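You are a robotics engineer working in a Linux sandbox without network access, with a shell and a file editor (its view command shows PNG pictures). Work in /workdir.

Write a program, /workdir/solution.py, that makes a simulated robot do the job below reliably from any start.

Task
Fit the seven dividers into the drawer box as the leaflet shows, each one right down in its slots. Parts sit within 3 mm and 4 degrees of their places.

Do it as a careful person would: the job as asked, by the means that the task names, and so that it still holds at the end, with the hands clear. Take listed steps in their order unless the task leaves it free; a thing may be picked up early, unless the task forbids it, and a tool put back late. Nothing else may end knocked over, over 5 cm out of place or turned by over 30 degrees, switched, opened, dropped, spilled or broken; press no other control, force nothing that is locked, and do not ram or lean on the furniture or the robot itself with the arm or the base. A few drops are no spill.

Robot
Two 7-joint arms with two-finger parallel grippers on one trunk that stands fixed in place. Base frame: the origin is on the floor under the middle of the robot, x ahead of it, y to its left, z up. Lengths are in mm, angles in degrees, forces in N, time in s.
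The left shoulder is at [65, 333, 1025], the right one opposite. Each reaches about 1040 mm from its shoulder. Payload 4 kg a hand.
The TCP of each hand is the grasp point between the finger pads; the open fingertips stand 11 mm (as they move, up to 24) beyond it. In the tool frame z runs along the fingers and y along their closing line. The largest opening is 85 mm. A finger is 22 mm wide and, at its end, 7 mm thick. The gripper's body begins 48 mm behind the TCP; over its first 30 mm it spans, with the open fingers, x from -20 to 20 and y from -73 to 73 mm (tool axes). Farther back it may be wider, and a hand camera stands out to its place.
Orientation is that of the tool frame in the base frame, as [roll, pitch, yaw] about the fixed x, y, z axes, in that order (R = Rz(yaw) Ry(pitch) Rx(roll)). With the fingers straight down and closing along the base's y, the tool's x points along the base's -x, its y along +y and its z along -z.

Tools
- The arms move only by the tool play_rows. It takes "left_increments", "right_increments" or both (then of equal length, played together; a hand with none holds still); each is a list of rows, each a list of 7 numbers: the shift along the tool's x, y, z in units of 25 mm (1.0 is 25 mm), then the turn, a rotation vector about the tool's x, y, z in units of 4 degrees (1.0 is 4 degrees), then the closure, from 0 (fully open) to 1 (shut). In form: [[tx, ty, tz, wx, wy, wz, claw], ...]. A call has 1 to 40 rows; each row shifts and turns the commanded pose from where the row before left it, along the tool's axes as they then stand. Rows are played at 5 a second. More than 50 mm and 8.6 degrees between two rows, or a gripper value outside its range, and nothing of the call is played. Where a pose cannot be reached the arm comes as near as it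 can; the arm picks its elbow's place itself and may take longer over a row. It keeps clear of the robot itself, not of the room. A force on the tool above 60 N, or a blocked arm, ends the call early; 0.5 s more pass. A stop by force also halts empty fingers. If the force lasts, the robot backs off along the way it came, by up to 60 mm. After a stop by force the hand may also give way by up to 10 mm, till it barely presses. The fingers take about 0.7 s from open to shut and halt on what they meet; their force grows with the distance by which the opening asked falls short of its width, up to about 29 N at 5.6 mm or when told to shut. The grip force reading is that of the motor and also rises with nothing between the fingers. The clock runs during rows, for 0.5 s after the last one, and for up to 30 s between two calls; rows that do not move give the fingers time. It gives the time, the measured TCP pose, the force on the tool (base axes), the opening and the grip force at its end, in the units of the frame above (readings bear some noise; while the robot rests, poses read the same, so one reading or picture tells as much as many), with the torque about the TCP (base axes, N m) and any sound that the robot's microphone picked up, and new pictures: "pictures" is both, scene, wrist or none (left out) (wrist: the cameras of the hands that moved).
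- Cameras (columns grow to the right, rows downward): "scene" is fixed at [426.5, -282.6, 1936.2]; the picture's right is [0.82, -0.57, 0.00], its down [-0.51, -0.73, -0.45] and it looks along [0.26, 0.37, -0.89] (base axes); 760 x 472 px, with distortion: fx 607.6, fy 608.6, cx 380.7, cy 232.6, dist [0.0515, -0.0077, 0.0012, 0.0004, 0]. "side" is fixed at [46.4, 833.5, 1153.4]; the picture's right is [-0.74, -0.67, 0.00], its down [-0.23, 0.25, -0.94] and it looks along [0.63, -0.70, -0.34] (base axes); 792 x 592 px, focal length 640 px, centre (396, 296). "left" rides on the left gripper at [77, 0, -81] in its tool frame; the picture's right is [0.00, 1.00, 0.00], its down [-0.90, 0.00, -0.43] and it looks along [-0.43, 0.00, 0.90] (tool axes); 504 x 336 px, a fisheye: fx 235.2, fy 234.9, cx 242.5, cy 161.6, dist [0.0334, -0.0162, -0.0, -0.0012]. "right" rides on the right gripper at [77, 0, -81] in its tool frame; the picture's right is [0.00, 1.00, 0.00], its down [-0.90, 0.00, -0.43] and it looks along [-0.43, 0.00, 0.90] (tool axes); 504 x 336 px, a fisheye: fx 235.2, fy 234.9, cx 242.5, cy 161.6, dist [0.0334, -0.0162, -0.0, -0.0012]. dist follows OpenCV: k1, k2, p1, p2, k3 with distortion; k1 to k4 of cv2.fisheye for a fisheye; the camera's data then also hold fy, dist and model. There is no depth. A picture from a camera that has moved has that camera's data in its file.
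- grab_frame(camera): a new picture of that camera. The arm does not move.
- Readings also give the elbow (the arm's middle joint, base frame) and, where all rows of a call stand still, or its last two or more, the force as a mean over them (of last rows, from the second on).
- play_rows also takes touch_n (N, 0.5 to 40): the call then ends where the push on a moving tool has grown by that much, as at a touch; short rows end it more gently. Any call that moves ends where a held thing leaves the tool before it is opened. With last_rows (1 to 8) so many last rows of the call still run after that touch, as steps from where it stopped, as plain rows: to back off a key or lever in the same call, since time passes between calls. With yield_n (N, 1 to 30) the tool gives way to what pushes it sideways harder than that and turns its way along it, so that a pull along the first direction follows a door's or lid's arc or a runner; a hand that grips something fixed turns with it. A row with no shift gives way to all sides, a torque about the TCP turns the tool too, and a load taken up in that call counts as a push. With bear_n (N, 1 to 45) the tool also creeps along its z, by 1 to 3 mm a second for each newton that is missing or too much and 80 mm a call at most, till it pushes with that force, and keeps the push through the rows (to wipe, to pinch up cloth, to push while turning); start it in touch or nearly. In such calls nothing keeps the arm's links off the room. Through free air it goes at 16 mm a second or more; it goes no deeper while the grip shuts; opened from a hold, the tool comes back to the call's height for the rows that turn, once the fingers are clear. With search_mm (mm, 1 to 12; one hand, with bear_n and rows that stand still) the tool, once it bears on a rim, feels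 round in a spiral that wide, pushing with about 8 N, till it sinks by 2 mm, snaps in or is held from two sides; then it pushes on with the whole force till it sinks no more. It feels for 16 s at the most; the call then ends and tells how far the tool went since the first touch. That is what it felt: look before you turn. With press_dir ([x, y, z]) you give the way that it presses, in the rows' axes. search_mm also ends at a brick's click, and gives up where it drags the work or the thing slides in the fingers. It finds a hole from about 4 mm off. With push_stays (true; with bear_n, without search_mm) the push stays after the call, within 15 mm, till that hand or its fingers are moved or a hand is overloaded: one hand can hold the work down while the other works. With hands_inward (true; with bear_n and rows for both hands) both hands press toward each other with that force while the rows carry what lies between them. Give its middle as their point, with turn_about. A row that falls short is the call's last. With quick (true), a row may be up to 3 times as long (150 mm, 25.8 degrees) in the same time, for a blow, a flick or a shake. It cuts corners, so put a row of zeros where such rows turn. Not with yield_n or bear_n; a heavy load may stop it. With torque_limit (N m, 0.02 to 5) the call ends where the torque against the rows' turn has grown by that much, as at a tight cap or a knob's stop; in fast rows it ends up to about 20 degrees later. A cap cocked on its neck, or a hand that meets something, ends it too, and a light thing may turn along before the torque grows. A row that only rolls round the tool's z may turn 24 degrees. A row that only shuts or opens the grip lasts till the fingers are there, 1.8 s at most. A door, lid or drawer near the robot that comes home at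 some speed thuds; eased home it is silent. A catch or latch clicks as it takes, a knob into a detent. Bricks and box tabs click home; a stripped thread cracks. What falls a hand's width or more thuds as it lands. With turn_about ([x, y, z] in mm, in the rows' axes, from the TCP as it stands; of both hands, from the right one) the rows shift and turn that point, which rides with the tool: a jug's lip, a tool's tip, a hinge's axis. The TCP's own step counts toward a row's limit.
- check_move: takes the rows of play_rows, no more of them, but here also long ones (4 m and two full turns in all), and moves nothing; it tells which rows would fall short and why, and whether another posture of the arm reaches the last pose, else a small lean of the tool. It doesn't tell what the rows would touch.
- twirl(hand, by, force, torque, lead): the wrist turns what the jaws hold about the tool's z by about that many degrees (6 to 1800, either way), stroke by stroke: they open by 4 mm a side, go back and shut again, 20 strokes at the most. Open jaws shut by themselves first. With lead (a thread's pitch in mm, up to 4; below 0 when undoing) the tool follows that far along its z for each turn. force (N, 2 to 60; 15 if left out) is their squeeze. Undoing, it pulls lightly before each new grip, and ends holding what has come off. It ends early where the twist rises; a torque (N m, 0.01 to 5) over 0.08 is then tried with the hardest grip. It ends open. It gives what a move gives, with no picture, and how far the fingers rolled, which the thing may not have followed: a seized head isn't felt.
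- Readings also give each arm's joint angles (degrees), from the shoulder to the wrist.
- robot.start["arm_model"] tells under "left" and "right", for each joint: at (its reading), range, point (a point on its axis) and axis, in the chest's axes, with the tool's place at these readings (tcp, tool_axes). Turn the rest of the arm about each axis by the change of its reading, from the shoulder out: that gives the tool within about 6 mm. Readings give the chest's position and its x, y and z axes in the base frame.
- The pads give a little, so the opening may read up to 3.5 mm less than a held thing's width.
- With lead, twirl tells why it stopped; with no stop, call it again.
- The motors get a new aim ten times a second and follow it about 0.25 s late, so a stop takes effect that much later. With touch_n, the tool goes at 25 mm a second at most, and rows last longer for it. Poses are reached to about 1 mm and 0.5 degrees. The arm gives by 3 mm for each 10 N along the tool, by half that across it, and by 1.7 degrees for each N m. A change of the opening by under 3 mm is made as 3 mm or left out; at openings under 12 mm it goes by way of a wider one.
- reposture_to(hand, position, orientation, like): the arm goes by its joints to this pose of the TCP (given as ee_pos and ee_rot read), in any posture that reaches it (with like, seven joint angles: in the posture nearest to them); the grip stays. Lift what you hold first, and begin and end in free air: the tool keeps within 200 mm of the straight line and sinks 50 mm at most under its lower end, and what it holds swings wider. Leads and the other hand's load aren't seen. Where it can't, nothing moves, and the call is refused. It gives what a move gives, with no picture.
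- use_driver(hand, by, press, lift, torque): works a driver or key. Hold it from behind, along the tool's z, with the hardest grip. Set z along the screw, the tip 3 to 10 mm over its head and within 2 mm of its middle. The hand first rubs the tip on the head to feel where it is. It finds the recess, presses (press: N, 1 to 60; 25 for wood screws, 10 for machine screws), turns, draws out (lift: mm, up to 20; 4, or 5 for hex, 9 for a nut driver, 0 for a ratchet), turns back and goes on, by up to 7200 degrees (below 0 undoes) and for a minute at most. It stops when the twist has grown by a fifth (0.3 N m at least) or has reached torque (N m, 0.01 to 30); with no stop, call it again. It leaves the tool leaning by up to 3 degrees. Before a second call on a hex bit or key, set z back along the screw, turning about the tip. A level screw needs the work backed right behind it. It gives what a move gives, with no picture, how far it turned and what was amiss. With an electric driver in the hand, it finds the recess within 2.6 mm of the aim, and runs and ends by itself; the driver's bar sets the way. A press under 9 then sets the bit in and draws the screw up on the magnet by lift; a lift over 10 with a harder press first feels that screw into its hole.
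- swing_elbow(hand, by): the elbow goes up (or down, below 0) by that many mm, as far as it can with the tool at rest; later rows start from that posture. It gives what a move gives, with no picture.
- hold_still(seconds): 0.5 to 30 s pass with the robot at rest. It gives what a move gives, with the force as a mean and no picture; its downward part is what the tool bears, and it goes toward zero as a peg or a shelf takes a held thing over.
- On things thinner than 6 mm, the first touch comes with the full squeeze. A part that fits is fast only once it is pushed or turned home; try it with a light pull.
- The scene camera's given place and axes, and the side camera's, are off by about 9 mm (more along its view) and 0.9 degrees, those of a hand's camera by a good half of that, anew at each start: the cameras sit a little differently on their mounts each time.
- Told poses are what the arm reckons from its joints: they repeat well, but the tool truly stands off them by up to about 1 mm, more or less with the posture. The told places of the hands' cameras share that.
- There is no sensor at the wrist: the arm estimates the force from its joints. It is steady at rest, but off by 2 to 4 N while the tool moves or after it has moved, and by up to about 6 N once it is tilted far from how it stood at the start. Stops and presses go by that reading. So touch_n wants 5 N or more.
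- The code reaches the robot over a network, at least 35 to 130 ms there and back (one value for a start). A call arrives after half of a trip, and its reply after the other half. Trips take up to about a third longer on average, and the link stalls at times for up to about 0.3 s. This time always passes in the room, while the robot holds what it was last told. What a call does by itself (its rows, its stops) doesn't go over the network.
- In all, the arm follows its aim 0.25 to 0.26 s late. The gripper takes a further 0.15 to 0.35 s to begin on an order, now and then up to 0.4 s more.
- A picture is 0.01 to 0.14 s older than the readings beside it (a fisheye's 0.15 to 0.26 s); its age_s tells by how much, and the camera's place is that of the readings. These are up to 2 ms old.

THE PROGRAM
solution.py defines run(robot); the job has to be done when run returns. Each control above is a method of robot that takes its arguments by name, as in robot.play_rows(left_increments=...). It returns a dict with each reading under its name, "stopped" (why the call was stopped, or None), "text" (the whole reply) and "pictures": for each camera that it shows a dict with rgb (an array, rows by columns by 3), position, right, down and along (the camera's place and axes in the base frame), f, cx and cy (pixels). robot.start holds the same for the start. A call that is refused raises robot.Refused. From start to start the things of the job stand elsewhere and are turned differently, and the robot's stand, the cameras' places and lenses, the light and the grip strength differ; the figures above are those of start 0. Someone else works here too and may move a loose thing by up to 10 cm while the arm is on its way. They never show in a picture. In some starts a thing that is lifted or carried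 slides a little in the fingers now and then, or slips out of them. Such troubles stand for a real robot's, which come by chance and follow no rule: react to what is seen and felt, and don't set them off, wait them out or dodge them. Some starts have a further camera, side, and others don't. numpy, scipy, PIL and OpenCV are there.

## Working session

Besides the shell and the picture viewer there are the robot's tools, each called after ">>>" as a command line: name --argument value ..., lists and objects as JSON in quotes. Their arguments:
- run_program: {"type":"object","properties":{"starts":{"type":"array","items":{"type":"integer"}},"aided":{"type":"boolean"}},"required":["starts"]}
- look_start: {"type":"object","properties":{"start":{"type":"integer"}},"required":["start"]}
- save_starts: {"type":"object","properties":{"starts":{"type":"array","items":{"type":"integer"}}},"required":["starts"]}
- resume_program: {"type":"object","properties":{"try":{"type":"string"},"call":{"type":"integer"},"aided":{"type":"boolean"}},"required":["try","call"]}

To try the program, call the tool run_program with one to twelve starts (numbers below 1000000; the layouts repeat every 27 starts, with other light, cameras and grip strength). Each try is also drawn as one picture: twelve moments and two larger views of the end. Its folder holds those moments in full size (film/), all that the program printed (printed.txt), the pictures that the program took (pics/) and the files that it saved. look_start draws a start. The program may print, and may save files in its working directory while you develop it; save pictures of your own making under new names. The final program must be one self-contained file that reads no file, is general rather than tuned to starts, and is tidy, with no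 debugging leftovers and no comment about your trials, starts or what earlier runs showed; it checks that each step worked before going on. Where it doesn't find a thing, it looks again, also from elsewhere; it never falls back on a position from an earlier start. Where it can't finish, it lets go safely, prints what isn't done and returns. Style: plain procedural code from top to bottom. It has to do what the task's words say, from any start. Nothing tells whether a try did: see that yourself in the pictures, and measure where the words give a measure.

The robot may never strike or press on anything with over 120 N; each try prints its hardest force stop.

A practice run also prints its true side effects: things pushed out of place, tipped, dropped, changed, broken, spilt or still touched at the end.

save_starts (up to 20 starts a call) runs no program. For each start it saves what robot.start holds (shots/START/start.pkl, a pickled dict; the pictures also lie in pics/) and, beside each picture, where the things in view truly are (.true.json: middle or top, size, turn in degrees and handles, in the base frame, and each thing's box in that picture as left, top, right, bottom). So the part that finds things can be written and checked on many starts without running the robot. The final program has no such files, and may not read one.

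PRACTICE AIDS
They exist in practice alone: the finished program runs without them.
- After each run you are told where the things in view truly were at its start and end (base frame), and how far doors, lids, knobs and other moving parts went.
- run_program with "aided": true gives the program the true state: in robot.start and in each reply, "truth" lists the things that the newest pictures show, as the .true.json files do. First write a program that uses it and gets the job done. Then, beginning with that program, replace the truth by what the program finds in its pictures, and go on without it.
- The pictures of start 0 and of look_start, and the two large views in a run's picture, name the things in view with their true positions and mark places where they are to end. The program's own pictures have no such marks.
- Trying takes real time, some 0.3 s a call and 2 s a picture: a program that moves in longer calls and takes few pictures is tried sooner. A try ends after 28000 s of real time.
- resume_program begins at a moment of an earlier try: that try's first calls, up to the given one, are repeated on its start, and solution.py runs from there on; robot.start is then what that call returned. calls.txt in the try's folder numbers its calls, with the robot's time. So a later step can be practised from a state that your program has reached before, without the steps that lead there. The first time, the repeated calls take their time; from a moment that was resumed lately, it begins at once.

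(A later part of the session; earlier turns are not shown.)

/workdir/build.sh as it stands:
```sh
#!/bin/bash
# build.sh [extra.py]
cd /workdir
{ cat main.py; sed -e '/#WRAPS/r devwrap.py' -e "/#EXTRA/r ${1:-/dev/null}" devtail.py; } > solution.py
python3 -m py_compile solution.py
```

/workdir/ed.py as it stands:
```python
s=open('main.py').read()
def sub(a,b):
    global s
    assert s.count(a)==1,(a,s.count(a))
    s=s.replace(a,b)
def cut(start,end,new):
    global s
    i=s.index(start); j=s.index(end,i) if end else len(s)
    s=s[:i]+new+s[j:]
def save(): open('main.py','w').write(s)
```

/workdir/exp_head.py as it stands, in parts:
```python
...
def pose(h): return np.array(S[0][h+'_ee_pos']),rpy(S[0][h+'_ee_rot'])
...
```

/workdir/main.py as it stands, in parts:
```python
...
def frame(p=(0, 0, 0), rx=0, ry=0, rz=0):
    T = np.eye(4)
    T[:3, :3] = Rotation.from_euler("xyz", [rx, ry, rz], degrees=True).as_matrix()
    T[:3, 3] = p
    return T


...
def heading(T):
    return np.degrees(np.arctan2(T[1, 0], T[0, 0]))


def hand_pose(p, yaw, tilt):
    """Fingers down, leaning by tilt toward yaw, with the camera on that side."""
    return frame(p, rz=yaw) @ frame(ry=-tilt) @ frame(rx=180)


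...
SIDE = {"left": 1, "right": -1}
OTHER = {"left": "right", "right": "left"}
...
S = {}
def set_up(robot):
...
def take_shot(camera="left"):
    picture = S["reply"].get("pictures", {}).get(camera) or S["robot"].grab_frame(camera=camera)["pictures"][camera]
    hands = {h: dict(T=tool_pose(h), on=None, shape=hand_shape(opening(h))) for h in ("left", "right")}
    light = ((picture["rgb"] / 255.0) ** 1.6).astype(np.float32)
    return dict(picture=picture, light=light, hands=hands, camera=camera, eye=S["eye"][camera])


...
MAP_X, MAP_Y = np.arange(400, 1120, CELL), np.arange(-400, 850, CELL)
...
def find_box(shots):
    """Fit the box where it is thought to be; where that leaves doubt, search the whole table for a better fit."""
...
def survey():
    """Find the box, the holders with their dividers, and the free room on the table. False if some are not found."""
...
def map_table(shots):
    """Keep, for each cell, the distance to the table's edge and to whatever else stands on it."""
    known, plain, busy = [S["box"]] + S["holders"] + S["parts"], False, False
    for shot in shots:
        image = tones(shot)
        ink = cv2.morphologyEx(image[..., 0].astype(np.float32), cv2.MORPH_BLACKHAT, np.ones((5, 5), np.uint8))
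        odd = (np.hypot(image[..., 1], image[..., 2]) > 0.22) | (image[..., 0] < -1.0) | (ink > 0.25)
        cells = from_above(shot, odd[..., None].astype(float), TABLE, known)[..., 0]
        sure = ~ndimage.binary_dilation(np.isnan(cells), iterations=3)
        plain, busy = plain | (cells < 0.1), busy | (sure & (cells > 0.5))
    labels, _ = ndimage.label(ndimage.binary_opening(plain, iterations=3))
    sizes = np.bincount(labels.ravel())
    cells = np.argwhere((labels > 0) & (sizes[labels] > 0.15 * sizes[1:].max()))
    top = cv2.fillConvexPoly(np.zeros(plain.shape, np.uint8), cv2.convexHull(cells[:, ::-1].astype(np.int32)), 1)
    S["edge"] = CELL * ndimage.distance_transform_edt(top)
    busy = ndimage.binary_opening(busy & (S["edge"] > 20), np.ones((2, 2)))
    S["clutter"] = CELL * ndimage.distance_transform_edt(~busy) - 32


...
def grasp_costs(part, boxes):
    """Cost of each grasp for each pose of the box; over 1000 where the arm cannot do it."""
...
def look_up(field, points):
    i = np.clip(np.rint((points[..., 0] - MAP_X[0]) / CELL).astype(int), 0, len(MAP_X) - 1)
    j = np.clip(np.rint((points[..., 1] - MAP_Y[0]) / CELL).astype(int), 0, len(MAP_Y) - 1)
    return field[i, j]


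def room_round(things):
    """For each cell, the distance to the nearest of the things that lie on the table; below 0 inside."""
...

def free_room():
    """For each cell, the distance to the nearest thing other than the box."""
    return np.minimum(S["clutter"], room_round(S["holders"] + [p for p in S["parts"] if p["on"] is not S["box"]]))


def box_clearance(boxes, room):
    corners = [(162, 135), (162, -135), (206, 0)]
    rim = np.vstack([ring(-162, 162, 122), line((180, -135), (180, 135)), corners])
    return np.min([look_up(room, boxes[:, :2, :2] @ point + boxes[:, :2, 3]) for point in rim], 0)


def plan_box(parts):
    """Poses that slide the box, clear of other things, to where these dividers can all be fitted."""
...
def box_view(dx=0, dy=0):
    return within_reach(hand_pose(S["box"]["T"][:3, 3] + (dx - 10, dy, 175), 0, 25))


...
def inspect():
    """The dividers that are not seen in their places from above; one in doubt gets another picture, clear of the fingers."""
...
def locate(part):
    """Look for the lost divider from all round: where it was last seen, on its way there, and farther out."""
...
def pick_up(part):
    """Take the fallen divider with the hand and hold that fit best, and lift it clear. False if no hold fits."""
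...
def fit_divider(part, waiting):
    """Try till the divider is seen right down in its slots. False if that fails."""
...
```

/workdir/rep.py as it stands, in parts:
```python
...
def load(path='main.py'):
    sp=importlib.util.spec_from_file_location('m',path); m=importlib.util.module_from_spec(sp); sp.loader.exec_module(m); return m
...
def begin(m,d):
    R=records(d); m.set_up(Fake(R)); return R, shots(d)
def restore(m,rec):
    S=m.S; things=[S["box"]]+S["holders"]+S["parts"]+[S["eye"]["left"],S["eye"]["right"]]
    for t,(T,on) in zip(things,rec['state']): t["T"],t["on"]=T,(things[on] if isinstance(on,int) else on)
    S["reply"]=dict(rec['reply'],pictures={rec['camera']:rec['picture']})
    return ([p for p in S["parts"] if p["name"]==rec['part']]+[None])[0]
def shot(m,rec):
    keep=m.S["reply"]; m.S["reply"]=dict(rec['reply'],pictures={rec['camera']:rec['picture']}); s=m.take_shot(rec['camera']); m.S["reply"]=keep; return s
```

>>> run_program --starts '[324,325,326,327,328,329,330,331,332,333,334,343]'

```text
start 324: the program ran to its end; ended at 658 s after 290 calls; force stops 0; side effects: none; picture: runs/026_start324/film.png
truly, at the start (base frame, mm): drawer box middle [740.0, 253.0, 760.0], turned -147.0 degrees; dark long divider middle [730.0, 511.0, 755.0], turned -6.0 degrees; light long divider middle [734.0, 552.0, 755.0], turned -6.0 degrees; cross divider middle [735.0, -32.0, 755.0], turned 8.0 degrees; cross divider middle [747.0, -116.0, 755.0], turned 8.0 degrees; bridge divider middle [738.0, 594.0, 755.0], turned -6.0 degrees; dark short divider middle [753.0, -157.0, 755.0], turned 8.0 degrees; light short divider middle [741.0, -74.0, 755.0], turned 8.0 degrees; wide divider holder middle [744.0, -95.0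, 733.0], turned -82.0 degrees; narrow divider holder middle [734.0, 552.0, 733.0], turned -96.0 degrees
truly, at the end (base frame, mm): drawer box middle [706.0, 192.0, 760.0], turned -91.0 degrees; dark long divider middle [661.0, 213.0, 749.0], turned -91.0 degrees; light long divider middle [736.0, 212.0, 749.0], turned -91.0 degrees; cross divider middle [707.0, 287.0, 749.0], turned -1.0 degrees; cross divider middle [706.0, 167.0, 749.0], turned -1.0 degrees; bridge divider middle [700.0, 327.0, 749.0], turned -1.0 degrees; dark short divider middle [633.0, 113.0, 749.0], turned -1.0 degrees; light short divider middle [771.0, 227.0, 749.0], turned -1.0 degrees; narrow divider holder middle [734.0, 552.0, 733.0], turned -96.0 degrees
All seven dividers are down in their slots.

start 325: the program ran to its end; ended at 551 s after 220 calls; force stops 0; side effects: none; picture: runs/026_start325/film.png
truly, at the start (base frame, mm): drawer box middle [710.0, 261.0, 760.0], turned -93.0 degrees; dark long divider middle [757.0, 505.0, 755.0], turned 8.0 degrees; light long divider middle [751.0, 546.0, 755.0], turned 8.0 degrees; cross divider middle [708.0, -6.0, 755.0], turned -5.0 degrees; cross divider middle [701.0, -90.0, 755.0], turned -5.0 degrees; bridge divider middle [745.0, 588.0, 755.0], turned 8.0 degrees; dark short divider middle [697.0, -132.0, 755.0], turned -5.0 degrees; light short divider middle [705.0, -48.0, 755.0], turned -5.0 degrees; wide divider holder middle [703.0, -69.0, 733.0], turned -95.0 degrees
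truly, at the end (base frame, mm): drawer box middle [710.0, 261.0, 760.0], turned -93.0 degrees; dark long divider middle [667.0, 285.0, 749.0], turned -93.0 degrees; light long divider middle [742.0, 280.0, 749.0], turned -93.0 degrees; cross divider middle [716.0, 357.0, 750.0], turned -3.0 degrees; cross divider middle [709.0, 237.0, 750.0], turned -4.0 degrees; bridge divider middle [711.0, 397.0, 749.0], turned -3.0 degrees; dark short divider middle [697.0, -132.0, 755.0], turned -5.0 degrees; light short divider middle [779.0, 69.0, 743.0], turned 3.0 degrees; narrow divider holder middle [751.0, 546.0, 733.0], turned -82.0 degrees
Not done: light short divider, dark short divider

start 326: the program ran to its end; ended at 548 s after 249 calls; force stops 0; side effects: none; picture: runs/026_start326/film.png
truly, at the start (base frame, mm): drawer box middle [757.0, 239.0, 760.0], turned -79.0 degrees; dark long divider middle [751.0, 508.0, 755.0], turned 15.0 degrees; light long divider middle [740.0, 549.0, 755.0], turned 15.0 degrees; cross divider middle [679.0, -19.0, 755.0], turned -7.0 degrees; cross divider middle [669.0, -103.0, 755.0], turned -7.0 degrees; bridge divider middle [729.0, 589.0, 755.0], turned 15.0 degrees; dark short divider middle [664.0, -144.0, 755.0], turned -7.0 degrees; light short divider middle [674.0, -61.0, 755.0], turned -7.0 degrees; wide divider holder middle [672.0, -82.0, 733.0], turned -97.0 degrees
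truly, at the end (base frame, mm): drawer box middle [757.0, 239.0, 760.0], turned -79.0 degrees; dark long divider middle [709.0, 251.0, 749.0], turned -79.0 degrees; light long divider middle [782.0, 266.0, 749.0], turned -79.0 degrees; cross divider middle [738.0, 333.0, 749.0], turned 11.0 degrees; cross divider middle [762.0, 215.0, 749.0], turned 11.0 degrees; bridge divider middle [723.0, 371.0, 749.0], turned 11.0 degrees; dark short divider middle [702.0, 147.0, 749.0], turned 11.0 degrees; light short divider middle [813.0, 287.0, 749.0], turned 11.0 degrees; narrow divider holder middle [740.0, 549.0, 733.0], turned -75.0 degrees
All seven dividers are down in their slots.

start 327: the program ran to its end; ended at 531 s after 243 calls; force stops 0; side effects: none; picture: runs/026_start327/film.png
truly, at the start (base frame, mm): drawer box middle [742.0, 245.0, 760.0], turned -75.0 degrees; dark long divider middle [746.0, 499.0, 755.0], turned -3.0 degrees; light long divider middle [749.0, 541.0, 755.0], turned -3.0 degrees; cross divider middle [695.0, -28.0, 755.0], turned -5.0 degrees; cross divider middle [687.0, -112.0, 755.0], turned -5.0 degrees; bridge divider middle [751.0, 582.0, 755.0], turned -3.0 degrees; dark short divider middle [683.0, -153.0, 755.0], turned -5.0 degrees; light short divider middle [691.0, -70.0, 755.0], turned -5.0 degrees; wide divider holder middle [689.0, -91.0, 733.0], turned -95.0 degrees
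truly, at the end (base frame, mm): drawer box middle [742.0, 245.0, 760.0], turned -75.0 degrees; dark long divider middle [694.0, 254.0, 749.0], turned -75.0 degrees; light long divider middle [766.0, 273.0, 749.0], turned -75.0 degrees; cross divider middle [717.0, 337.0, 749.0], turned 15.0 degrees; cross divider middle [748.0, 222.0, 750.0], turned 15.0 degrees; bridge divider middle [700.0, 375.0, 750.0], turned 15.0 degrees; dark short divider middle [694.0, 150.0, 750.0], turned 15.0 degrees; light short divider middle [796.0, 296.0, 749.0], turned 15.0 degrees; narrow divider holder middle [749.0, 541.0, 733.0], turned -93.0 degrees
All seven dividers are down in their slots.

start 328: the program ran to its end; ended at 759 s after 311 calls; force stops 0; side effects: none; picture: runs/026_start328/film.png
truly, at the start (base frame, mm): drawer box middle [780.0, 248.0, 760.0], turned -101.0 degrees; dark long divider middle [720.0, 497.0, 755.0], turned -6.0 degrees; light long divider middle [725.0, 539.0, 755.0], turned -6.0 degrees; cross divider middle [658.0, -3.0, 755.0], turned 3.0 degrees; cross divider middle [663.0, -87.0, 755.0], turned 3.0 degrees; bridge divider middle [729.0, 580.0, 755.0], turned -6.0 degrees; dark short divider middle [665.0, -129.0, 755.0], turned 3.0 degrees; light short divider middle [661.0, -45.0, 755.0], turned 3.0 degrees; wide divider holder middle [662.0, -66.0, 733.0], turned -87.0 degrees
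truly, at the end (base frame, mm): drawer box middle [729.0, 237.0, 760.0], turned -81.0 degrees; dark long divider middle [681.0, 251.0, 749.0], turned -81.0 degrees; light long divider middle [755.0, 262.0, 749.0], turned -81.0 degrees; cross divider middle [715.0, 331.0, 750.0], turned 9.0 degrees; cross divider middle [732.0, 213.0, 749.0], turned 9.0 degrees; bridge divider middle [701.0, 370.0, 749.0], turned -171.0 degrees; dark short divider middle [670.0, 148.0, 749.0], turned 9.0 degrees; light short divider middle [788.0, 282.0, 749.0], turned 8.0 degrees; narrow divider holder middle [725.0, 539.0, 733.0], turned -96.0 degrees
All seven dividers are down in their slots.

start 329: the program ran to its end; ended at 561 s after 251 calls; force stops 0; side effects: none; picture: runs/026_start329/film.png
truly, at the start (base frame, mm): drawer box middle [728.0, 232.0, 760.0], turned -97.0 degrees; dark long divider middle [754.0, 526.0, 755.0], turned 20.0 degrees; light long divider middle [740.0, 565.0, 755.0], turned 20.0 degrees; cross divider middle [713.0, -33.0, 755.0], turned 3.0 degrees; cross divider middle [718.0, -117.0, 755.0], turned 3.0 degrees; bridge divider middle [726.0, 605.0, 755.0], turned 20.0 degrees; dark short divider middle [721.0, -159.0, 755.0], turned 3.0 degrees; light short divider middle [716.0, -75.0, 755.0], turned 3.0 degrees; narrow divider holder middle [740.0, 565.0, 733.0], turned -70.0 degrees; wide divider holder middle [717.0, -96.0, 733.0], turned -87.0 degrees
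truly, at the end (base frame, mm): drawer box middle [728.0, 232.0, 760.0], turned -97.0 degrees; dark long divider middle [686.0, 259.0, 749.0], turned -97.0 degrees; light long divider middle [761.0, 249.0, 749.0], turned -97.0 degrees; cross divider middle [740.0, 328.0, 749.0], turned -7.0 degrees; cross divider middle [725.0, 208.0, 749.0], turned -7.0 degrees; bridge divider middle [738.0, 368.0, 749.0], turned -8.0 degrees; dark short divider middle [647.0, 163.0, 749.0], turned -8.0 degrees; light short divider middle [797.0, 259.0, 749.0], turned -7.0 degrees; narrow divider holder middle [740.0, 565.0, 733.0], turned -70.0 degrees
All seven dividers are down in their slots.

start 330: the program ran to its end; ended at 672 s after 293 calls; force stops 0; side effects: none; picture: runs/026_start330/film.png
truly, at the start (base frame, mm): drawer box middle [797.0, 227.0, 760.0], turned -173.0 degrees; dark long divider middle [753.0, 518.0, 755.0], turned 1.0 degrees; light long divider middle [752.0, 560.0, 755.0], turned 1.0 degrees; cross divider middle [698.0, 6.0, 755.0], turned -3.0 degrees; cross divider middle [694.0, -78.0, 755.0], turned -3.0 degrees; bridge divider middle [752.0, 602.0, 755.0], turned 1.0 degrees; dark short divider middle [692.0, -120.0, 755.0], turned -3.0 degrees; light short divider middle [696.0, -36.0, 755.0], turned -3.0 degrees; narrow divider holder middle [752.0, 560.0, 733.0], turned -89.0 degrees; wide divider holder middle [695.0, -57.0, 733.0], turned -93.0 degrees
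truly, at the end (base frame, mm): drawer box middle [706.0, 244.0, 760.0], turned -92.0 degrees; dark long divider middle [662.0, 267.0, 749.0], turned -92.0 degrees; light long divider middle [737.0, 264.0, 749.0], turned -92.0 degrees; cross divider middle [709.0, 340.0, 749.0], turned -2.0 degrees; cross divider middle [705.0, 220.0, 749.0], turned -2.0 degrees; bridge divider middle [704.0, 380.0, 749.0], turned -2.0 degrees; dark short divider middle [631.0, 167.0, 749.0], turned -2.0 degrees; light short divider middle [772.0, 278.0, 749.0], turned -2.0 degrees; narrow divider holder middle [752.0, 562.0, 733.0], turned -89.0 degrees
All seven dividers are down in their slots.

start 331: the program ran to its end; ended at 660 s after 283 calls; force stops 0; side effects: none; picture: runs/026_start331/film.png
truly, at the start (base frame, mm): drawer box middle [739.0, 239.0, 760.0], turned -85.0 degrees; dark long divider middle [714.0, 491.0, 755.0], turned -4.0 degrees; light long divider middle [717.0, 533.0, 755.0], turned -4.0 degrees; cross divider middle [716.0, -24.0, 755.0], turned 4.0 degrees; cross divider middle [722.0, -108.0, 755.0], turned 4.0 degrees; bridge divider middle [719.0, 575.0, 755.0], turned -4.0 degrees; dark short divider middle [725.0, -150.0, 755.0], turned 4.0 degrees; light short divider middle [719.0, -66.0, 755.0], turned 4.0 degrees; wide divider holder middle [720.0, -87.0, 733.0], turned -86.0 degrees; narrow divider holder middle [717.0, 533.0, 733.0], turned -94.0 degrees
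truly, at the end (base frame, mm): drawer box middle [739.0, 239.0, 760.0], turned -85.0 degrees; dark long divider middle [693.0, 256.0, 749.0], turned -85.0 degrees; light long divider middle [768.0, 262.0, 749.0], turned -85.0 degrees; cross divider middle [731.0, 334.0, 749.0], turned 5.0 degrees; cross divider middle [741.0, 215.0, 749.0], turned 5.0 degrees; bridge divider middle [721.0, 373.0, 750.0], turned 5.0 degrees; dark short divider middle [674.0, 155.0, 749.0], turned 5.0 degrees; light short divider middle [801.0, 280.0, 749.0], turned 5.0 degrees; narrow divider holder middle [717.0, 533.0, 733.0], turned -94.0 degrees
All seven dividers are down in their slots.

start 332: the program ran to its end; ended at 1208 s after 461 calls; force stops 0; side effects: none; picture: runs/026_start332/film.png
truly, at the start (base frame, mm): drawer box middle [751.0, 262.0, 760.0], turned -101.0 degrees; dark long divider middle [736.0, 515.0, 755.0], turned 8.0 degrees; light long divider middle [730.0, 557.0, 755.0], turned 8.0 degrees; cross divider middle [708.0, -6.0, 755.0], turned 1.0 degrees; cross divider middle [710.0, -90.0, 755.0], turned 1.0 degrees; bridge divider middle [724.0, 599.0, 755.0], turned 8.0 degrees; dark short divider middle [710.0, -132.0, 755.0], turned 1.0 degrees; light short divider middle [709.0, -48.0, 755.0], turned 1.0 degrees; wide divider holder middle [709.0, -69.0, 733.0], turned -89.0 degrees; narrow divider holder middle [730.0, 557.0, 733.0], turned -82.0 degrees
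truly, at the end (base frame, mm): drawer box middle [717.0, 260.0, 760.0], turned -88.0 degrees; dark long divider middle [672.0, 279.0, 749.0], turned -88.0 degrees; light long divider middle [747.0, 282.0, 749.0], turned -88.0 degrees; cross divider middle [714.0, 355.0, 749.0], turned 2.0 degrees; cross divider middle [718.0, 236.0, 749.0], turned 2.0 degrees; bridge divider middle [705.0, 395.0, 749.0], turned 3.0 degrees; dark short divider middle [649.0, 178.0, 749.0], turned 2.0 degrees; light short divider middle [781.0, 298.0, 749.0], turned 2.0 degrees; narrow divider holder middle [730.0, 557.0, 733.0], turned -82.0 degrees
All seven dividers are down in their slots.

start 333: the program ran to its end; ended at 569 s after 256 calls; force stops 0; side effects: none; picture: runs/026_start333/film.png
truly, at the start (base frame, mm): drawer box middle [720.0, 237.0, 760.0], turned -97.0 degrees; dark long divider middle [737.0, 503.0, 755.0], turned -1.0 degrees; light long divider middle [738.0, 545.0, 755.0], turned -1.0 degrees; cross divider middle [740.0, -31.0, 755.0], turned -10.0 degrees; cross divider middle [726.0, -114.0, 755.0], turned -10.0 degrees; bridge divider middle [738.0, 587.0, 755.0], turned -1.0 degrees; dark short divider middle [719.0, -155.0, 755.0], turned -10.0 degrees; light short divider middle [733.0, -72.0, 755.0], turned -10.0 degrees
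truly, at the end (base frame, mm): drawer box middle [720.0, 237.0, 760.0], turned -97.0 degrees; dark long divider middle [678.0, 263.0, 749.0], turned -97.0 degrees; light long divider middle [753.0, 254.0, 749.0], turned -97.0 degrees; cross divider middle [732.0, 332.0, 749.0], turned -7.0 degrees; cross divider middle [718.0, 212.0, 749.0], turned -7.0 degrees; bridge divider middle [730.0, 373.0, 750.0], turned -7.0 degrees; dark short divider middle [639.0, 166.0, 749.0], turned -7.0 degrees; light short divider middle [790.0, 265.0, 749.0], turned -7.0 degrees; narrow divider holder middle [738.0, 545.0, 733.0], turned -91.0 degrees
truly, parts that move: pizza box left lid wing turns from 90 (shut) to 0 (open) degrees: 0 at the start, 0 to 0 on the way, 0 at the end; pizza box left back ear turns from 90 (shut) to 0 (open) degrees: 0 at the start, 0 to 0 on the way, 0 at the end; pizza box lid turns from 90 (shut) to 0 (open) degrees: 0 at the start, 0 to 0 on the way, 0 at the end; pizza box lid flap turns from 90 (shut) to 0 (open) degrees: 0 at the start, 0 to 0 on the way, 0 at the end; pizza box left side turns from 90 (shut) to 0 (open) degrees: 0 at the start, 0 to 0 on the way, 0 at the end; pizza box left front ear turns from 90 (shut) to 0 (open) degrees: -0 at the start, -0 to -0 on the way, -0 at the end; pizza box front wall turns from 90 (shut) to 0 (open) degrees: -0 at the start, -0 to -0 on the way, -0 at the end; pizza box back wall turns from 90 (shut) to 0 (open) degrees: -0 at the start, -0 to -0 on the way, -0 at the end
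All seven dividers are down in their slots.

start 334: the program ran to its end; ended at 604 s after 262 calls; force stops 0; side effects: none; picture: runs/026_start334/film.png
truly, at the start (base frame, mm): drawer box middle [685.0, 261.0, 760.0], turned -91.0 degrees; dark long divider middle [714.0, 514.0, 755.0], turned 1.0 degrees; light long divider middle [714.0, 556.0, 755.0], turned 1.0 degrees; cross divider middle [679.0, 0.0, 755.0], turned 18.0 degrees; cross divider middle [704.0, -80.0, 755.0], turned 18.0 degrees; bridge divider middle [713.0, 598.0, 755.0], turned 1.0 degrees; dark short divider middle [717.0, -120.0, 755.0], turned 18.0 degrees; light short divider middle [691.0, -40.0, 755.0], turned 18.0 degrees; wide divider holder middle [698.0, -60.0, 733.0], turned -72.0 degrees; narrow divider holder middle [714.0, 556.0, 733.0], turned -89.0 degrees
truly, at the end (base frame, mm): drawer box middle [685.0, 261.0, 760.0], turned -91.0 degrees; dark long divider middle [640.0, 283.0, 749.0], turned -91.0 degrees; light long divider middle [716.0, 281.0, 749.0], turned -91.0 degrees; cross divider middle [687.0, 357.0, 750.0], turned -1.0 degrees; cross divider middle [684.0, 237.0, 749.0], turned -1.0 degrees; bridge divider middle [681.0, 397.0, 749.0], turned -1.0 degrees; dark short divider middle [610.0, 184.0, 749.0], turned -1.0 degrees; light short divider middle [751.0, 296.0, 749.0], turned -1.0 degrees; narrow divider holder middle [714.0, 556.0, 733.0], turned -89.0 degrees
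All seven dividers are down in their slots.

start 343: the program ran to its end; ended at 627 s after 272 calls; force stops 0; side effects: none; picture: runs/026_start343/film.png
truly, at the start (base frame, mm): drawer box middle [714.0, 195.0, 760.0], turned 179.0 degrees; dark long divider middle [712.0, 499.0, 755.0], turned -1.0 degrees; light long divider middle [713.0, 541.0, 755.0], turned -1.0 degrees; cross divider middle [704.0, -1.0, 755.0], turned 18.0 degrees; cross divider middle [731.0, -81.0, 755.0], turned 18.0 degrees; bridge divider middle [714.0, 583.0, 755.0], turned -1.0 degrees; dark short divider middle [744.0, -121.0, 755.0], turned 18.0 degrees; light short divider middle [718.0, -41.0, 755.0], turned 18.0 degrees; narrow divider holder middle [713.0, 541.0, 733.0], turned -91.0 degrees; wide divider holder middle [724.0, -61.0, 733.0], turned -72.0 degrees
truly, at the end (base frame, mm): drawer box middle [659.0, 247.0, 760.0], turned -104.0 degrees; dark long divider middle [621.0, 278.0, 749.0], turned -104.0 degrees; light long divider middle [694.0, 260.0, 749.0], turned -104.0 degrees; cross divider middle [682.0, 340.0, 749.0], turned -14.0 degrees; cross divider middle [653.0, 224.0, 749.0], turned -14.0 degrees; bridge divider middle [685.0, 380.0, 749.0], turned -14.0 degrees; dark short divider middle [571.0, 187.0, 749.0], turned -14.0 degrees; light short divider middle [731.0, 266.0, 749.0], turned -14.0 degrees; narrow divider holder middle [713.0, 541.0, 733.0], turned -91.0 degrees
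All seven dividers are down in their slots.
```

```bash
cd /workdir && cat > t24.py <<'EOF'
import json,glob,sys,numpy as np
def views(d):
    out=[]
    for f in sorted(glob.glob(d+'/pics/*_left.json')):
        j=json.load(open(f)); r=np.array(j['right']); a=np.array(j['along'])
        yaw=np.degrees(np.arctan2(r[0],-r[1])); fwd=np.array([np.cos(np.radians(yaw)),np.sin(np.radians(yaw)),0])
        out.append((f.split('/')[-1][:3],np.round(j['position']).astype(int).tolist(),round(yaw),round(np.degrees(np.arctan2(a@fwd,-a[2]))+25.5)))
    return out
if __name__=='__main__':
    for v in views(sys.argv[1])[-int(sys.argv[2]):]: print(*v)
EOF
python3 t24.py runs/026_start325 26; tail -32 runs/026_start325/calls.txt | awk '{printf "%s:%s:%s ",$1,$2,$4}'
```

```text
168 [726, -92, 948] -4 25
171 [724, -92, 884] -5 25
172 [726, -92, 981] -4 25
178 [733, 237, 982] -3 25
186 [731, 237, 916] -3 25
192 [732, 237, 982] -3 25
200 [775, 595, 948] 9 25
203 [775, 594, 884] 8 25
204 [778, 594, 982] 8 25
210 [740, 396, 982] -3 25
215 [744, 397, 915] -3 24
221 [743, 397, 981] -3 25
229 [739, -51, 948] -5 25
232 [740, -50, 883] -5 25
233 [740, -50, 981] -5 25
237 [738, 283, 1002] 0 25
239 [722, 239, 1006] -75 35
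241 [648, 144, 1006] 0 35
243 [799, 145, 989] 0 10
245 [649, 82, 1006] 75 35
248 [755, 164, 1006] -75 35
251 [683, 69, 1006] 0 35
253 [804, 80, 989] 0 10
255 [615, 49, 1006] 75 35
258 [737, 341, 1002] 0 25
260 [637, 222, 1002] 0 25
189:444.9:play_rows 190:446.3:play_rows 191:450.6:play_rows 192:452.2:play_rows 193:452.3:grab_frame 194:455.4:play_rows 195:457.6:play_rows 196:459.6:play_rows 197:460.8:play_rows 198:465.6:play_rows 199:466.8:play_rows 200:471.2:play_rows 201:472.4:play_rows 202:475.2:play_rows 203:476.4:play_rows 204:481.0:play_rows 205:482.2:play_rows 206:502.2:play_rows 207:503.4:play_rows 208:507.8:play_rows 209:509.0:play_rows 210:511.6:play_rows 211:512.8:play_rows 212:517.4:play_rows 213:518.6:play_rows 214:536.8:play_rows 215:538.0:play_rows 216:540.0:play_rows 217:541.2:play_rows 218:547.6:reposture_to 219:550.0:reposture_to 220:550.9:play_rows 
```

View /workdir/runs/026_start325/film.png

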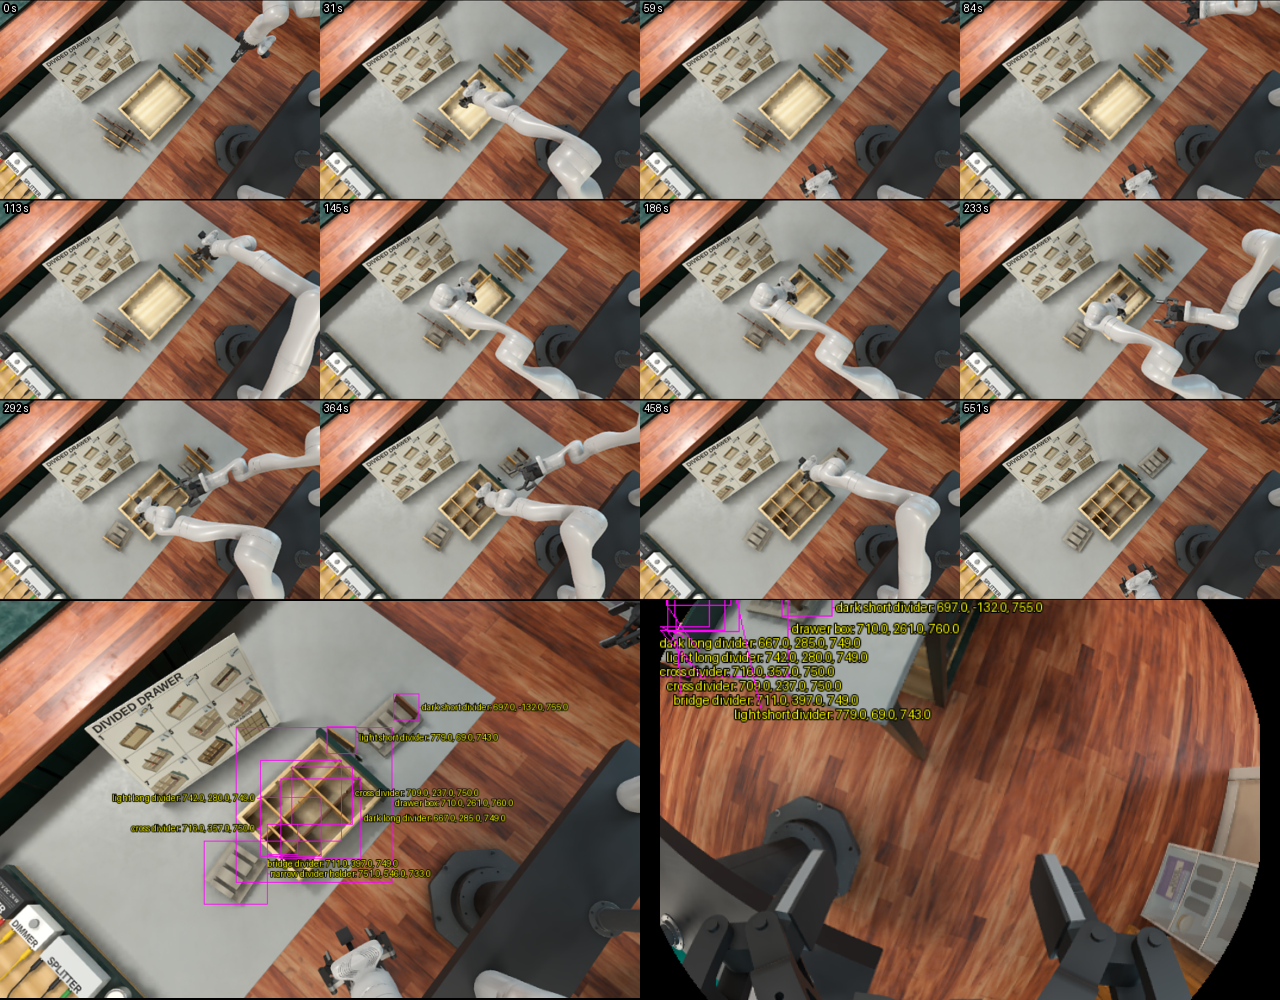

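```bash
cd /workdir && cat > t25.py <<'EOF'
import rep,json,cv2,sys,numpy as np
np.set_printoptions(precision=1,suppress=True,linewidth=200)
m=rep.load(); S=m.S
R,Sh=rep.begin(m,'runs/023_start1')
ov=[r for r in Sh if 'overview' in r['stack']][:3]; first=[r for r in Sh if 'pick' in r['stack']][0]
rep.restore(m,first); m.map_table([rep.shot(m,r) for r in ov])
for p in S['parts'][:5]: p['on'],p['T']=S['box'],p['seat']
part=S['parts'][5]; part['on'],part['T']=None,m.frame((779,69,743.5),rz=3); part['last seen']=part['T']
class Went(Exception): pass
def park(h): raise Went()
m.park=park
if __name__=='__main__':
    print('box',S['box']['T'][:3,3],m.heading(S['box']['T']))
    for flip in m.FLIPS:
        part['T']=m.frame((779,69,743.5),rz=3)@flip
        try: print('pick_up',m.pick_up(part))
        except Went: print('pick_up goes')
    part['T']=m.frame((779,69,743.5),rz=3)
    print('inside',m.look_up(m.room_round([S['box']]),part['T'][:3,3]))
    path=m.plan_box([part]); print(len(path),path[-1][:2,3],m.heading(path[-1]))
    B=S['box']['T']
    print('clear',m.box_clearance(B[None],m.free_room()),m.box_clearance(B[None],m.room_round([part])),'support',m.look_up(S['edge'],B[:2,3]),m.grasp_costs(part,B).min())
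    print('clutter',m.box_clearance(B[None],S['clutter']))
EOF
python3 t25.py; python3 - <<'EOF'
import cv2,numpy as np
a=[cv2.imread('/workdir/runs/026_start325/pics/%s_left.png'%n) for n in (248,251,253,255)]
cv2.imwrite('/workdir/pics/l325.png',np.vstack([np.hstack(a[:2]),np.hstack(a[2:])]))
EOF
```

```text
box [711.  282.4 720.7] -93.50316425852301
pick_up False
pick_up False
pick_up False
pick_up False
inside 16.492422502470642
19 [671.  252.4] -148.5032412184166
clear [20.] [20.] support 200.0 0.0
clutter [121.3]
```

View /workdir/pics/l325.png

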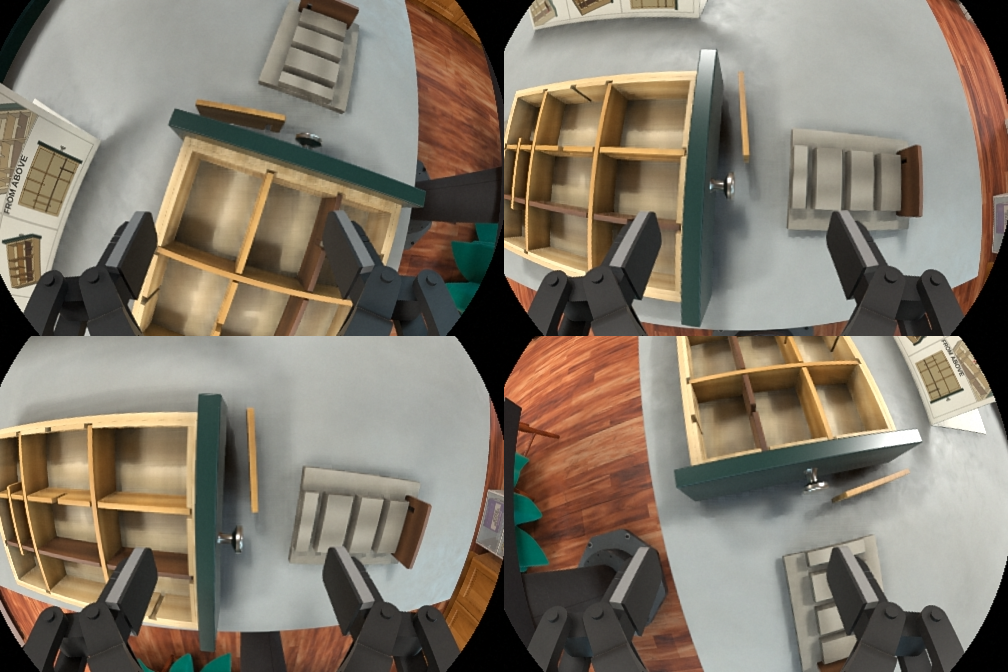

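```bash
cd /workdir && ./build.sh && echo built
```

```text
built
```

>>> run_program --starts '[325]' --aided true

```text
start 325: the program ran to its end; ended at 634 s after 266 calls; force stops 0; side effects: none; picture: runs/027_start325/film.png
truly, at the start (base frame, mm): drawer box middle [710.0, 261.0, 760.0], turned -93.0 degrees; dark long divider middle [757.0, 505.0, 755.0], turned 8.0 degrees; light long divider middle [751.0, 546.0, 755.0], turned 8.0 degrees; cross divider middle [708.0, -6.0, 755.0], turned -5.0 degrees; cross divider middle [701.0, -90.0, 755.0], turned -5.0 degrees; bridge divider middle [745.0, 588.0, 755.0], turned 8.0 degrees; dark short divider middle [697.0, -132.0, 755.0], turned -5.0 degrees; light short divider middle [705.0, -48.0, 755.0], turned -5.0 degrees; wide divider holder middle [703.0, -69.0, 733.0], turned -95.0 degrees
truly, at the end (base frame, mm): drawer box middle [710.0, 261.0, 760.0], turned -93.0 degrees; dark long divider middle [667.0, 285.0, 749.0], turned -93.0 degrees; light long divider middle [742.0, 280.0, 749.0], turned -93.0 degrees; cross divider middle [716.0, 356.0, 749.0], turned -3.0 degrees; cross divider middle [709.0, 237.0, 749.0], turned -3.0 degrees; bridge divider middle [712.0, 397.0, 750.0], turned -4.0 degrees; dark short divider middle [634.0, 186.0, 749.0], turned -3.0 degrees; light short divider middle [778.0, 293.0, 749.0], turned -3.0 degrees; narrow divider holder middle [751.0, 546.0, 733.0], turned -82.0 degrees
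All seven dividers are down in their slots.
```

```bash
cd /workdir && cp main.py solution.py && python3 lg2.py 027 | cut -c1-600; grep -v "truth\|fit#" runs/027_start325/log.txt | tail -14 | cut -c1-220; ls runs/027_start325/*.png
```

```text
start325 [1, 1, 1, 1, 1, 1, 1] survey 
  110 SLIP 111:pick False [ -4.8   0.3 -25.1] [ 50.  55.  38.  70. -29.  41 hunt[709,-6,756,-1,0,-4] up:left
236|570| take dark short divider True left 6.1 [-8.4  0.2 22.5] [1.0, -2.4, 1.0]
237|570| droop dark short divider -0.4 1.00
238|573| droop dark short divider 3.5 0.92
238|573| pick dark short divider True [ -4.6  -0.  -24.9] [ 56.  65.  46.  44. -31.  60. -25.]
244|584| sight dark short divider True 0.94 [  0.8  -0.6 106.3   0.1  -0.1  -0. ]
246|590| settle  [ 0.4  0.3 53.5  0.2 -0.1  0. ]
249|592| sight dark short divider True 0.97 [ 1.3  0.4 36.8  0.2 -0.2  0. ]
250|598| insert dark short divider True
255|604| seated dark short divider True 0.97 [0.8 0.3]
259|613| reposture  True right [ 420. -480. 1000.] [-27.   5.  13. 116. -30.  50.  78.]
263|620| find_box  True
263|620| inspect  0.5/0.97 0.0/0.98 -0.0/0.81 0.7/0.93 0.4/0.97 0.7/0.93 0.4/0.99
266|634| reposture  True left [ 420.  480. 1000.] [-28.   5.  13. 116. -30.  50.  78.]
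266|634| end cpu 76
runs/027_start325/film.png
runs/027_start325/map41.png
```

```bash
cd /workdir && cat > t26.py <<'EOF'
import rep,json,glob,cv2,sys,numpy as np
from scipy.spatial.transform import Rotation
np.set_printoptions(precision=1,suppress=True,linewidth=200)
m=rep.load(); S=m.S; rep.begin(m,'runs/027_start325'); D='runs/026_start325/pics/'
Q=[f for f in sorted(glob.glob(D+'*.json')) if not f.split('/')[-1].startswith('000')]
def put(r,h,T): r[h+'_ee_pos']=T[:3,3]; r[h+'_ee_rot']=Rotation.from_matrix(T[:3,:3]).as_euler('xyz',degrees=True)
WIDTH=[85]
def look_from(pose,hand='left'):
    f=Q.pop(0); assert hand in f,f
    j=json.load(open(f)); j['rgb']=cv2.imread(f[:-4]+'png')[...,::-1].copy(); j['dist']=np.array(j['dist'])
    C=np.eye(4); C[:3,:3]=np.c_[j['right'],j['down'],j['along']]; C[:3,3]=j['position']; T=C@np.linalg.inv(m.MOUNT)
    r=dict(S['reply'],pictures={hand:j}); put(r,hand,T); o=m.OTHER[hand]; put(r,o,m.hand_pose((420,m.SIDE[o]*480,1000),-m.SIDE[o]*20,25)); r['left_gripper_width']=WIDTH[0]
    S['reply']=r; print('  ',f[-14:],'off asked pose',np.abs(T[:3,3]-pose[:3,3]).max().round(1)); return m.take_shot(hand)
m.look_from=look_from; m.park=lambda h:None
print('survey',m.survey())
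for p in S['parts'][:5]: p['on'],p['T']=S['box'],p['seat']
part=S['parts'][5]; part['on'],part['T']=None,None; part['last seen']=m.frame((747,144,860),rz=-4)
while '237' not in Q[0][-14:]: Q.pop(0)
print('box',m.find_box([look_from(m.box_view())])); print('locate',m.locate(part),part['T'][:3,3],Rotation.from_matrix(part['T'][:3,:3]).as_euler('xyz',degrees=True))
B=S['box']['T']; path=m.plan_box([part])
print('inside',m.look_up(m.room_round([S['box']]),part['T'][:3,3]),'path',len(path),path[-1][:2,3],m.heading(path[-1]))
print('clear',m.box_clearance(B[None],m.free_room()),'clutter',m.box_clearance(B[None],S['clutter']),'support',m.look_up(S['edge'],B[:2,3]))
cv2.imwrite('pics/map325.png',cv2.resize(np.dstack([np.clip(S["edge"],0,255),np.clip(m.free_room()*4,0,255),255*(m.free_room()<=0)]).astype(np.uint8)[::-1,::-1],None,fx=2,fy=2))
import pickle; pickle.dump(dict(edge=S['edge'],clutter=S['clutter'],box=B,holders=[h['T'] for h in S['holders']],part=part['T']),open('s325.pkl','wb'))
EOF
python3 t26.py | grep -v "off asked pose [0-2]\." 
```

```text
   031_right.json off asked pose 3.2
   033_right.json off asked pose 3.8
   037_right.json off asked pose 3.6
   /047_left.json off asked pose 7.6
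   /050_left.json off asked pose 7.8
survey True
box True
locate True [780.3  68.1 743.4] [-0.5 -0.7  3.8]
inside 16.492422502470642 path 1 [711.6 281.7] -93.0583115319007
clear [-20.] clutter [-20.] support 220.14540649307222
```

```bash
cd /workdir && cat >> t26.py <<'EOF'
from scipy import ndimage
lab,n=ndimage.label(S['clutter']<=-32)
for k in range(1,n+1):
    c=np.argwhere(lab==k); P=np.c_[m.MAP_X[c[:,0]],m.MAP_Y[c[:,1]]]
    if P[:,0].min()<900: print('blob',len(c),P.min(0),P.max(0),'to box',m.look_up(m.room_round([S['box']]),P).min().round())
EOF
python3 t26.py | grep blob; ls runs/026_start325/pics/*_left.png | head -4; python3 - <<'EOF'
import cv2,numpy as np,glob
f=sorted(glob.glob('/workdir/runs/026_start325/pics/*_left.png'))[1:4]
a=[cv2.imread(x) for x in f]; mp=cv2.resize(cv2.imread('/workdir/pics/map325.png'),(504,336))
cv2.imwrite('/workdir/pics/l325.png',np.vstack([np.hstack(a[:2]),np.hstack([a[2],mp])]))
EOF
```

```text
blob 39 [508. 208.] [516. 272.] to box 58.0
blob 9 [656.  84.] [668.  92.] to box -12.0
runs/026_start325/pics/000_left.png
runs/026_start325/pics/007_left.png
runs/026_start325/pics/010_left.png
runs/026_start325/pics/013_left.png
```

View /workdir/pics/l325.png

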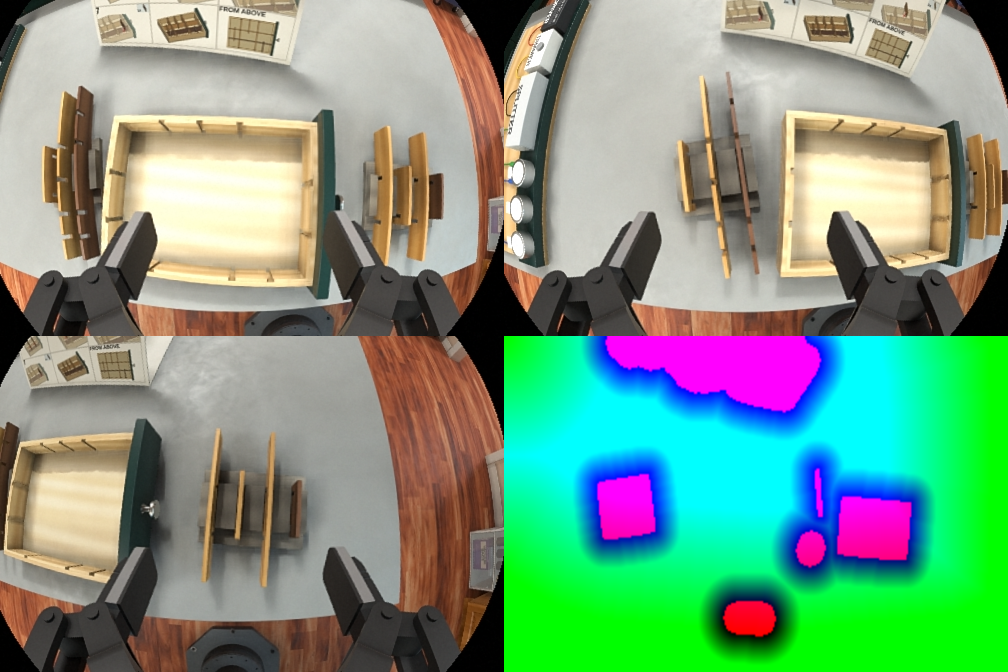

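```bash
cd /workdir && cat > e7.py <<'EOF'
from ed import *
sub('''    busy = ndimage.binary_opening(busy & (S["edge"] > 20), np.ones((2, 2)))
''','''    # Marks close to the known things are their shadows.
    busy = ndimage.binary_opening(busy & (S["edge"] > 20) & (room_round(known) > 25), np.ones((2, 2)))
''')
sub('''def free_room():
    """For each cell, the distance to the nearest thing other than the box."""
    return np.minimum(S["clutter"], room_round(S["holders"] + [p for p in S["parts"] if p["on"] is not S["box"]]))
''','''def free_room():
    """For each cell, the distance to the nearest thing other than the box; where the box stands now counts as free."""
    clutter = S["clutter"] + max(8 - box_clearance(S["box"]["T"][None], S["clutter"])[0], 0)
    return np.minimum(clutter, room_round(S["holders"] + [p for p in S["parts"] if p["on"] is not S["box"]]))
''')
save()
EOF
python3 e7.py && python3 t26.py | grep -v "off asked" ; cat > t27.py <<'EOF'
import rep,glob,numpy as np
from multiprocessing import Pool
def one(d):
    out=[]
    for path in ('v/main_026.py','main.py'):
        m=rep.load(path); S=m.S; R,Sh=rep.begin(m,d)
        i=[k for k,r in enumerate(Sh) if 'survey' not in r['stack']][0]
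        ov=[r for r in Sh[:i] if 'overview' in r['stack']][-3:]; rep.restore(m,Sh[i]); m.map_table([rep.shot(m,r) for r in ov])
        p=m.plan_box(S['parts']); out.append((float(m.box_clearance(S['box']['T'][None],S['clutter'])[0]),len(p),S['clutter']))
    near=(out[0][2]!=out[1][2]).any()
    return d[5:],round(out[0][0]),round(out[1][0]),out[0][1],out[1][1],bool(near)
with Pool(4) as P: r=P.map(one,[d for n in ('019','020','022','023','024') for d in sorted(glob.glob('runs/%s_start*'%n))])
print(len(r),'runs; changed:',[x for x in r if x[5]]); print('least clutter clearance',sorted(x[2] for x in r)[:8])
EOF
timeout 560 python3 t27.py
```

```text
survey True
box True
locate True [780.3  68.1 743.4] [-0.5 -0.7  3.8]
inside 16.492422502470642 path 4 [681.6 301.7] -88.05831153844385
clear [20.] clutter [36.1] support 220.14540649307222
blob 39 [508. 208.] [516. 272.] to box 58.0
46 runs; changed: [('019_start102', -20, 69, 11, 6, True), ('019_start104', -20, 24, 1, 3, True), ('019_start109', -20, 128, 1, 2, True), ('019_start110', 60, 104, 2, 2, True), ('020_start8', -20, 92, 7, 5, True), ('022_start1', -19, 124, 1, 2, True), ('022_start7', -26, -7, 1, 1, True), ('022_start9', -20, 48, 1, 3, True), ('023_start18', -16, 52, 1, 3, True), ('023_start23', -20, 93, 1, 1, True), ('023_start5', 48, 203, 3, 3, True), ('024_start203', -21, 32, 7, 6, True), ('024_start207', -20, 52, 1, 2, True)]
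least clutter clearance [-7, 24, 28, 32, 37, 40, 41, 41]
```

```bash
cd /workdir && python3 - <<'EOF'
import pickle
s=pickle.load(open('/workdir/s325.pkl','rb'))
open('/workdir/x_325.py','w').write('''
def run(robot):
    set_up(robot)
    for h, T in zip(S["holders"], %r): h["T"] = np.array(T)
    for p in S["parts"][:5]: p["on"], p["T"] = S["box"], p["seat"]
    part = S["parts"][5]; part["on"], part["T"], part["last seen"] = None, None, frame((747, 144, 860), rz=-4)
    for k in (5, 6):
        if not fit_divider(S["parts"][k], S["parts"][k:]): break
    park("right"); print([p["name"] for p in inspect()]); park("left")
'''%[T.tolist() for T in s['holders']])
EOF
./build.sh x_325.py && echo built
```

```text
built
```

>>> resume_program --try "runs/026_start325" --call 220 --aided true

```text
start 325: the program ran to its end; ended at 984 s after 152 calls; force stops 0; side effects: none; picture: runs/028_start325/film.png
truly, at the start (base frame, mm): drawer box middle [710.0, 261.0, 760.0], turned -93.0 degrees; dark long divider middle [757.0, 505.0, 755.0], turned 8.0 degrees; light long divider middle [751.0, 546.0, 755.0], turned 8.0 degrees; cross divider middle [708.0, -6.0, 755.0], turned -5.0 degrees; cross divider middle [701.0, -90.0, 755.0], turned -5.0 degrees; bridge divider middle [745.0, 588.0, 755.0], turned 8.0 degrees; dark short divider middle [697.0, -132.0, 755.0], turned -5.0 degrees; light short divider middle [705.0, -48.0, 755.0], turned -5.0 degrees; wide divider holder middle [703.0, -69.0, 733.0], turned -95.0 degrees
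truly, at the end (base frame, mm): drawer box middle [662.0, 245.0, 760.0], turned -144.0 degrees; dark long divider middle [652.0, 293.0, 749.0], turned -144.0 degrees; light long divider middle [696.0, 233.0, 749.0], turned -144.0 degrees; cross divider middle [739.0, 301.0, 749.0], turned -54.0 degrees; cross divider middle [642.0, 231.0, 749.0], turned -54.0 degrees; bridge divider middle [767.0, 332.0, 749.0], turned -54.0 degrees; dark short divider middle [555.0, 255.0, 749.0], turned -54.0 degrees; light short divider middle [729.0, 214.0, 749.0], turned -54.0 degrees; narrow divider holder middle [751.0, 546.0, 733.0], turned -82.0 degrees
[]
```

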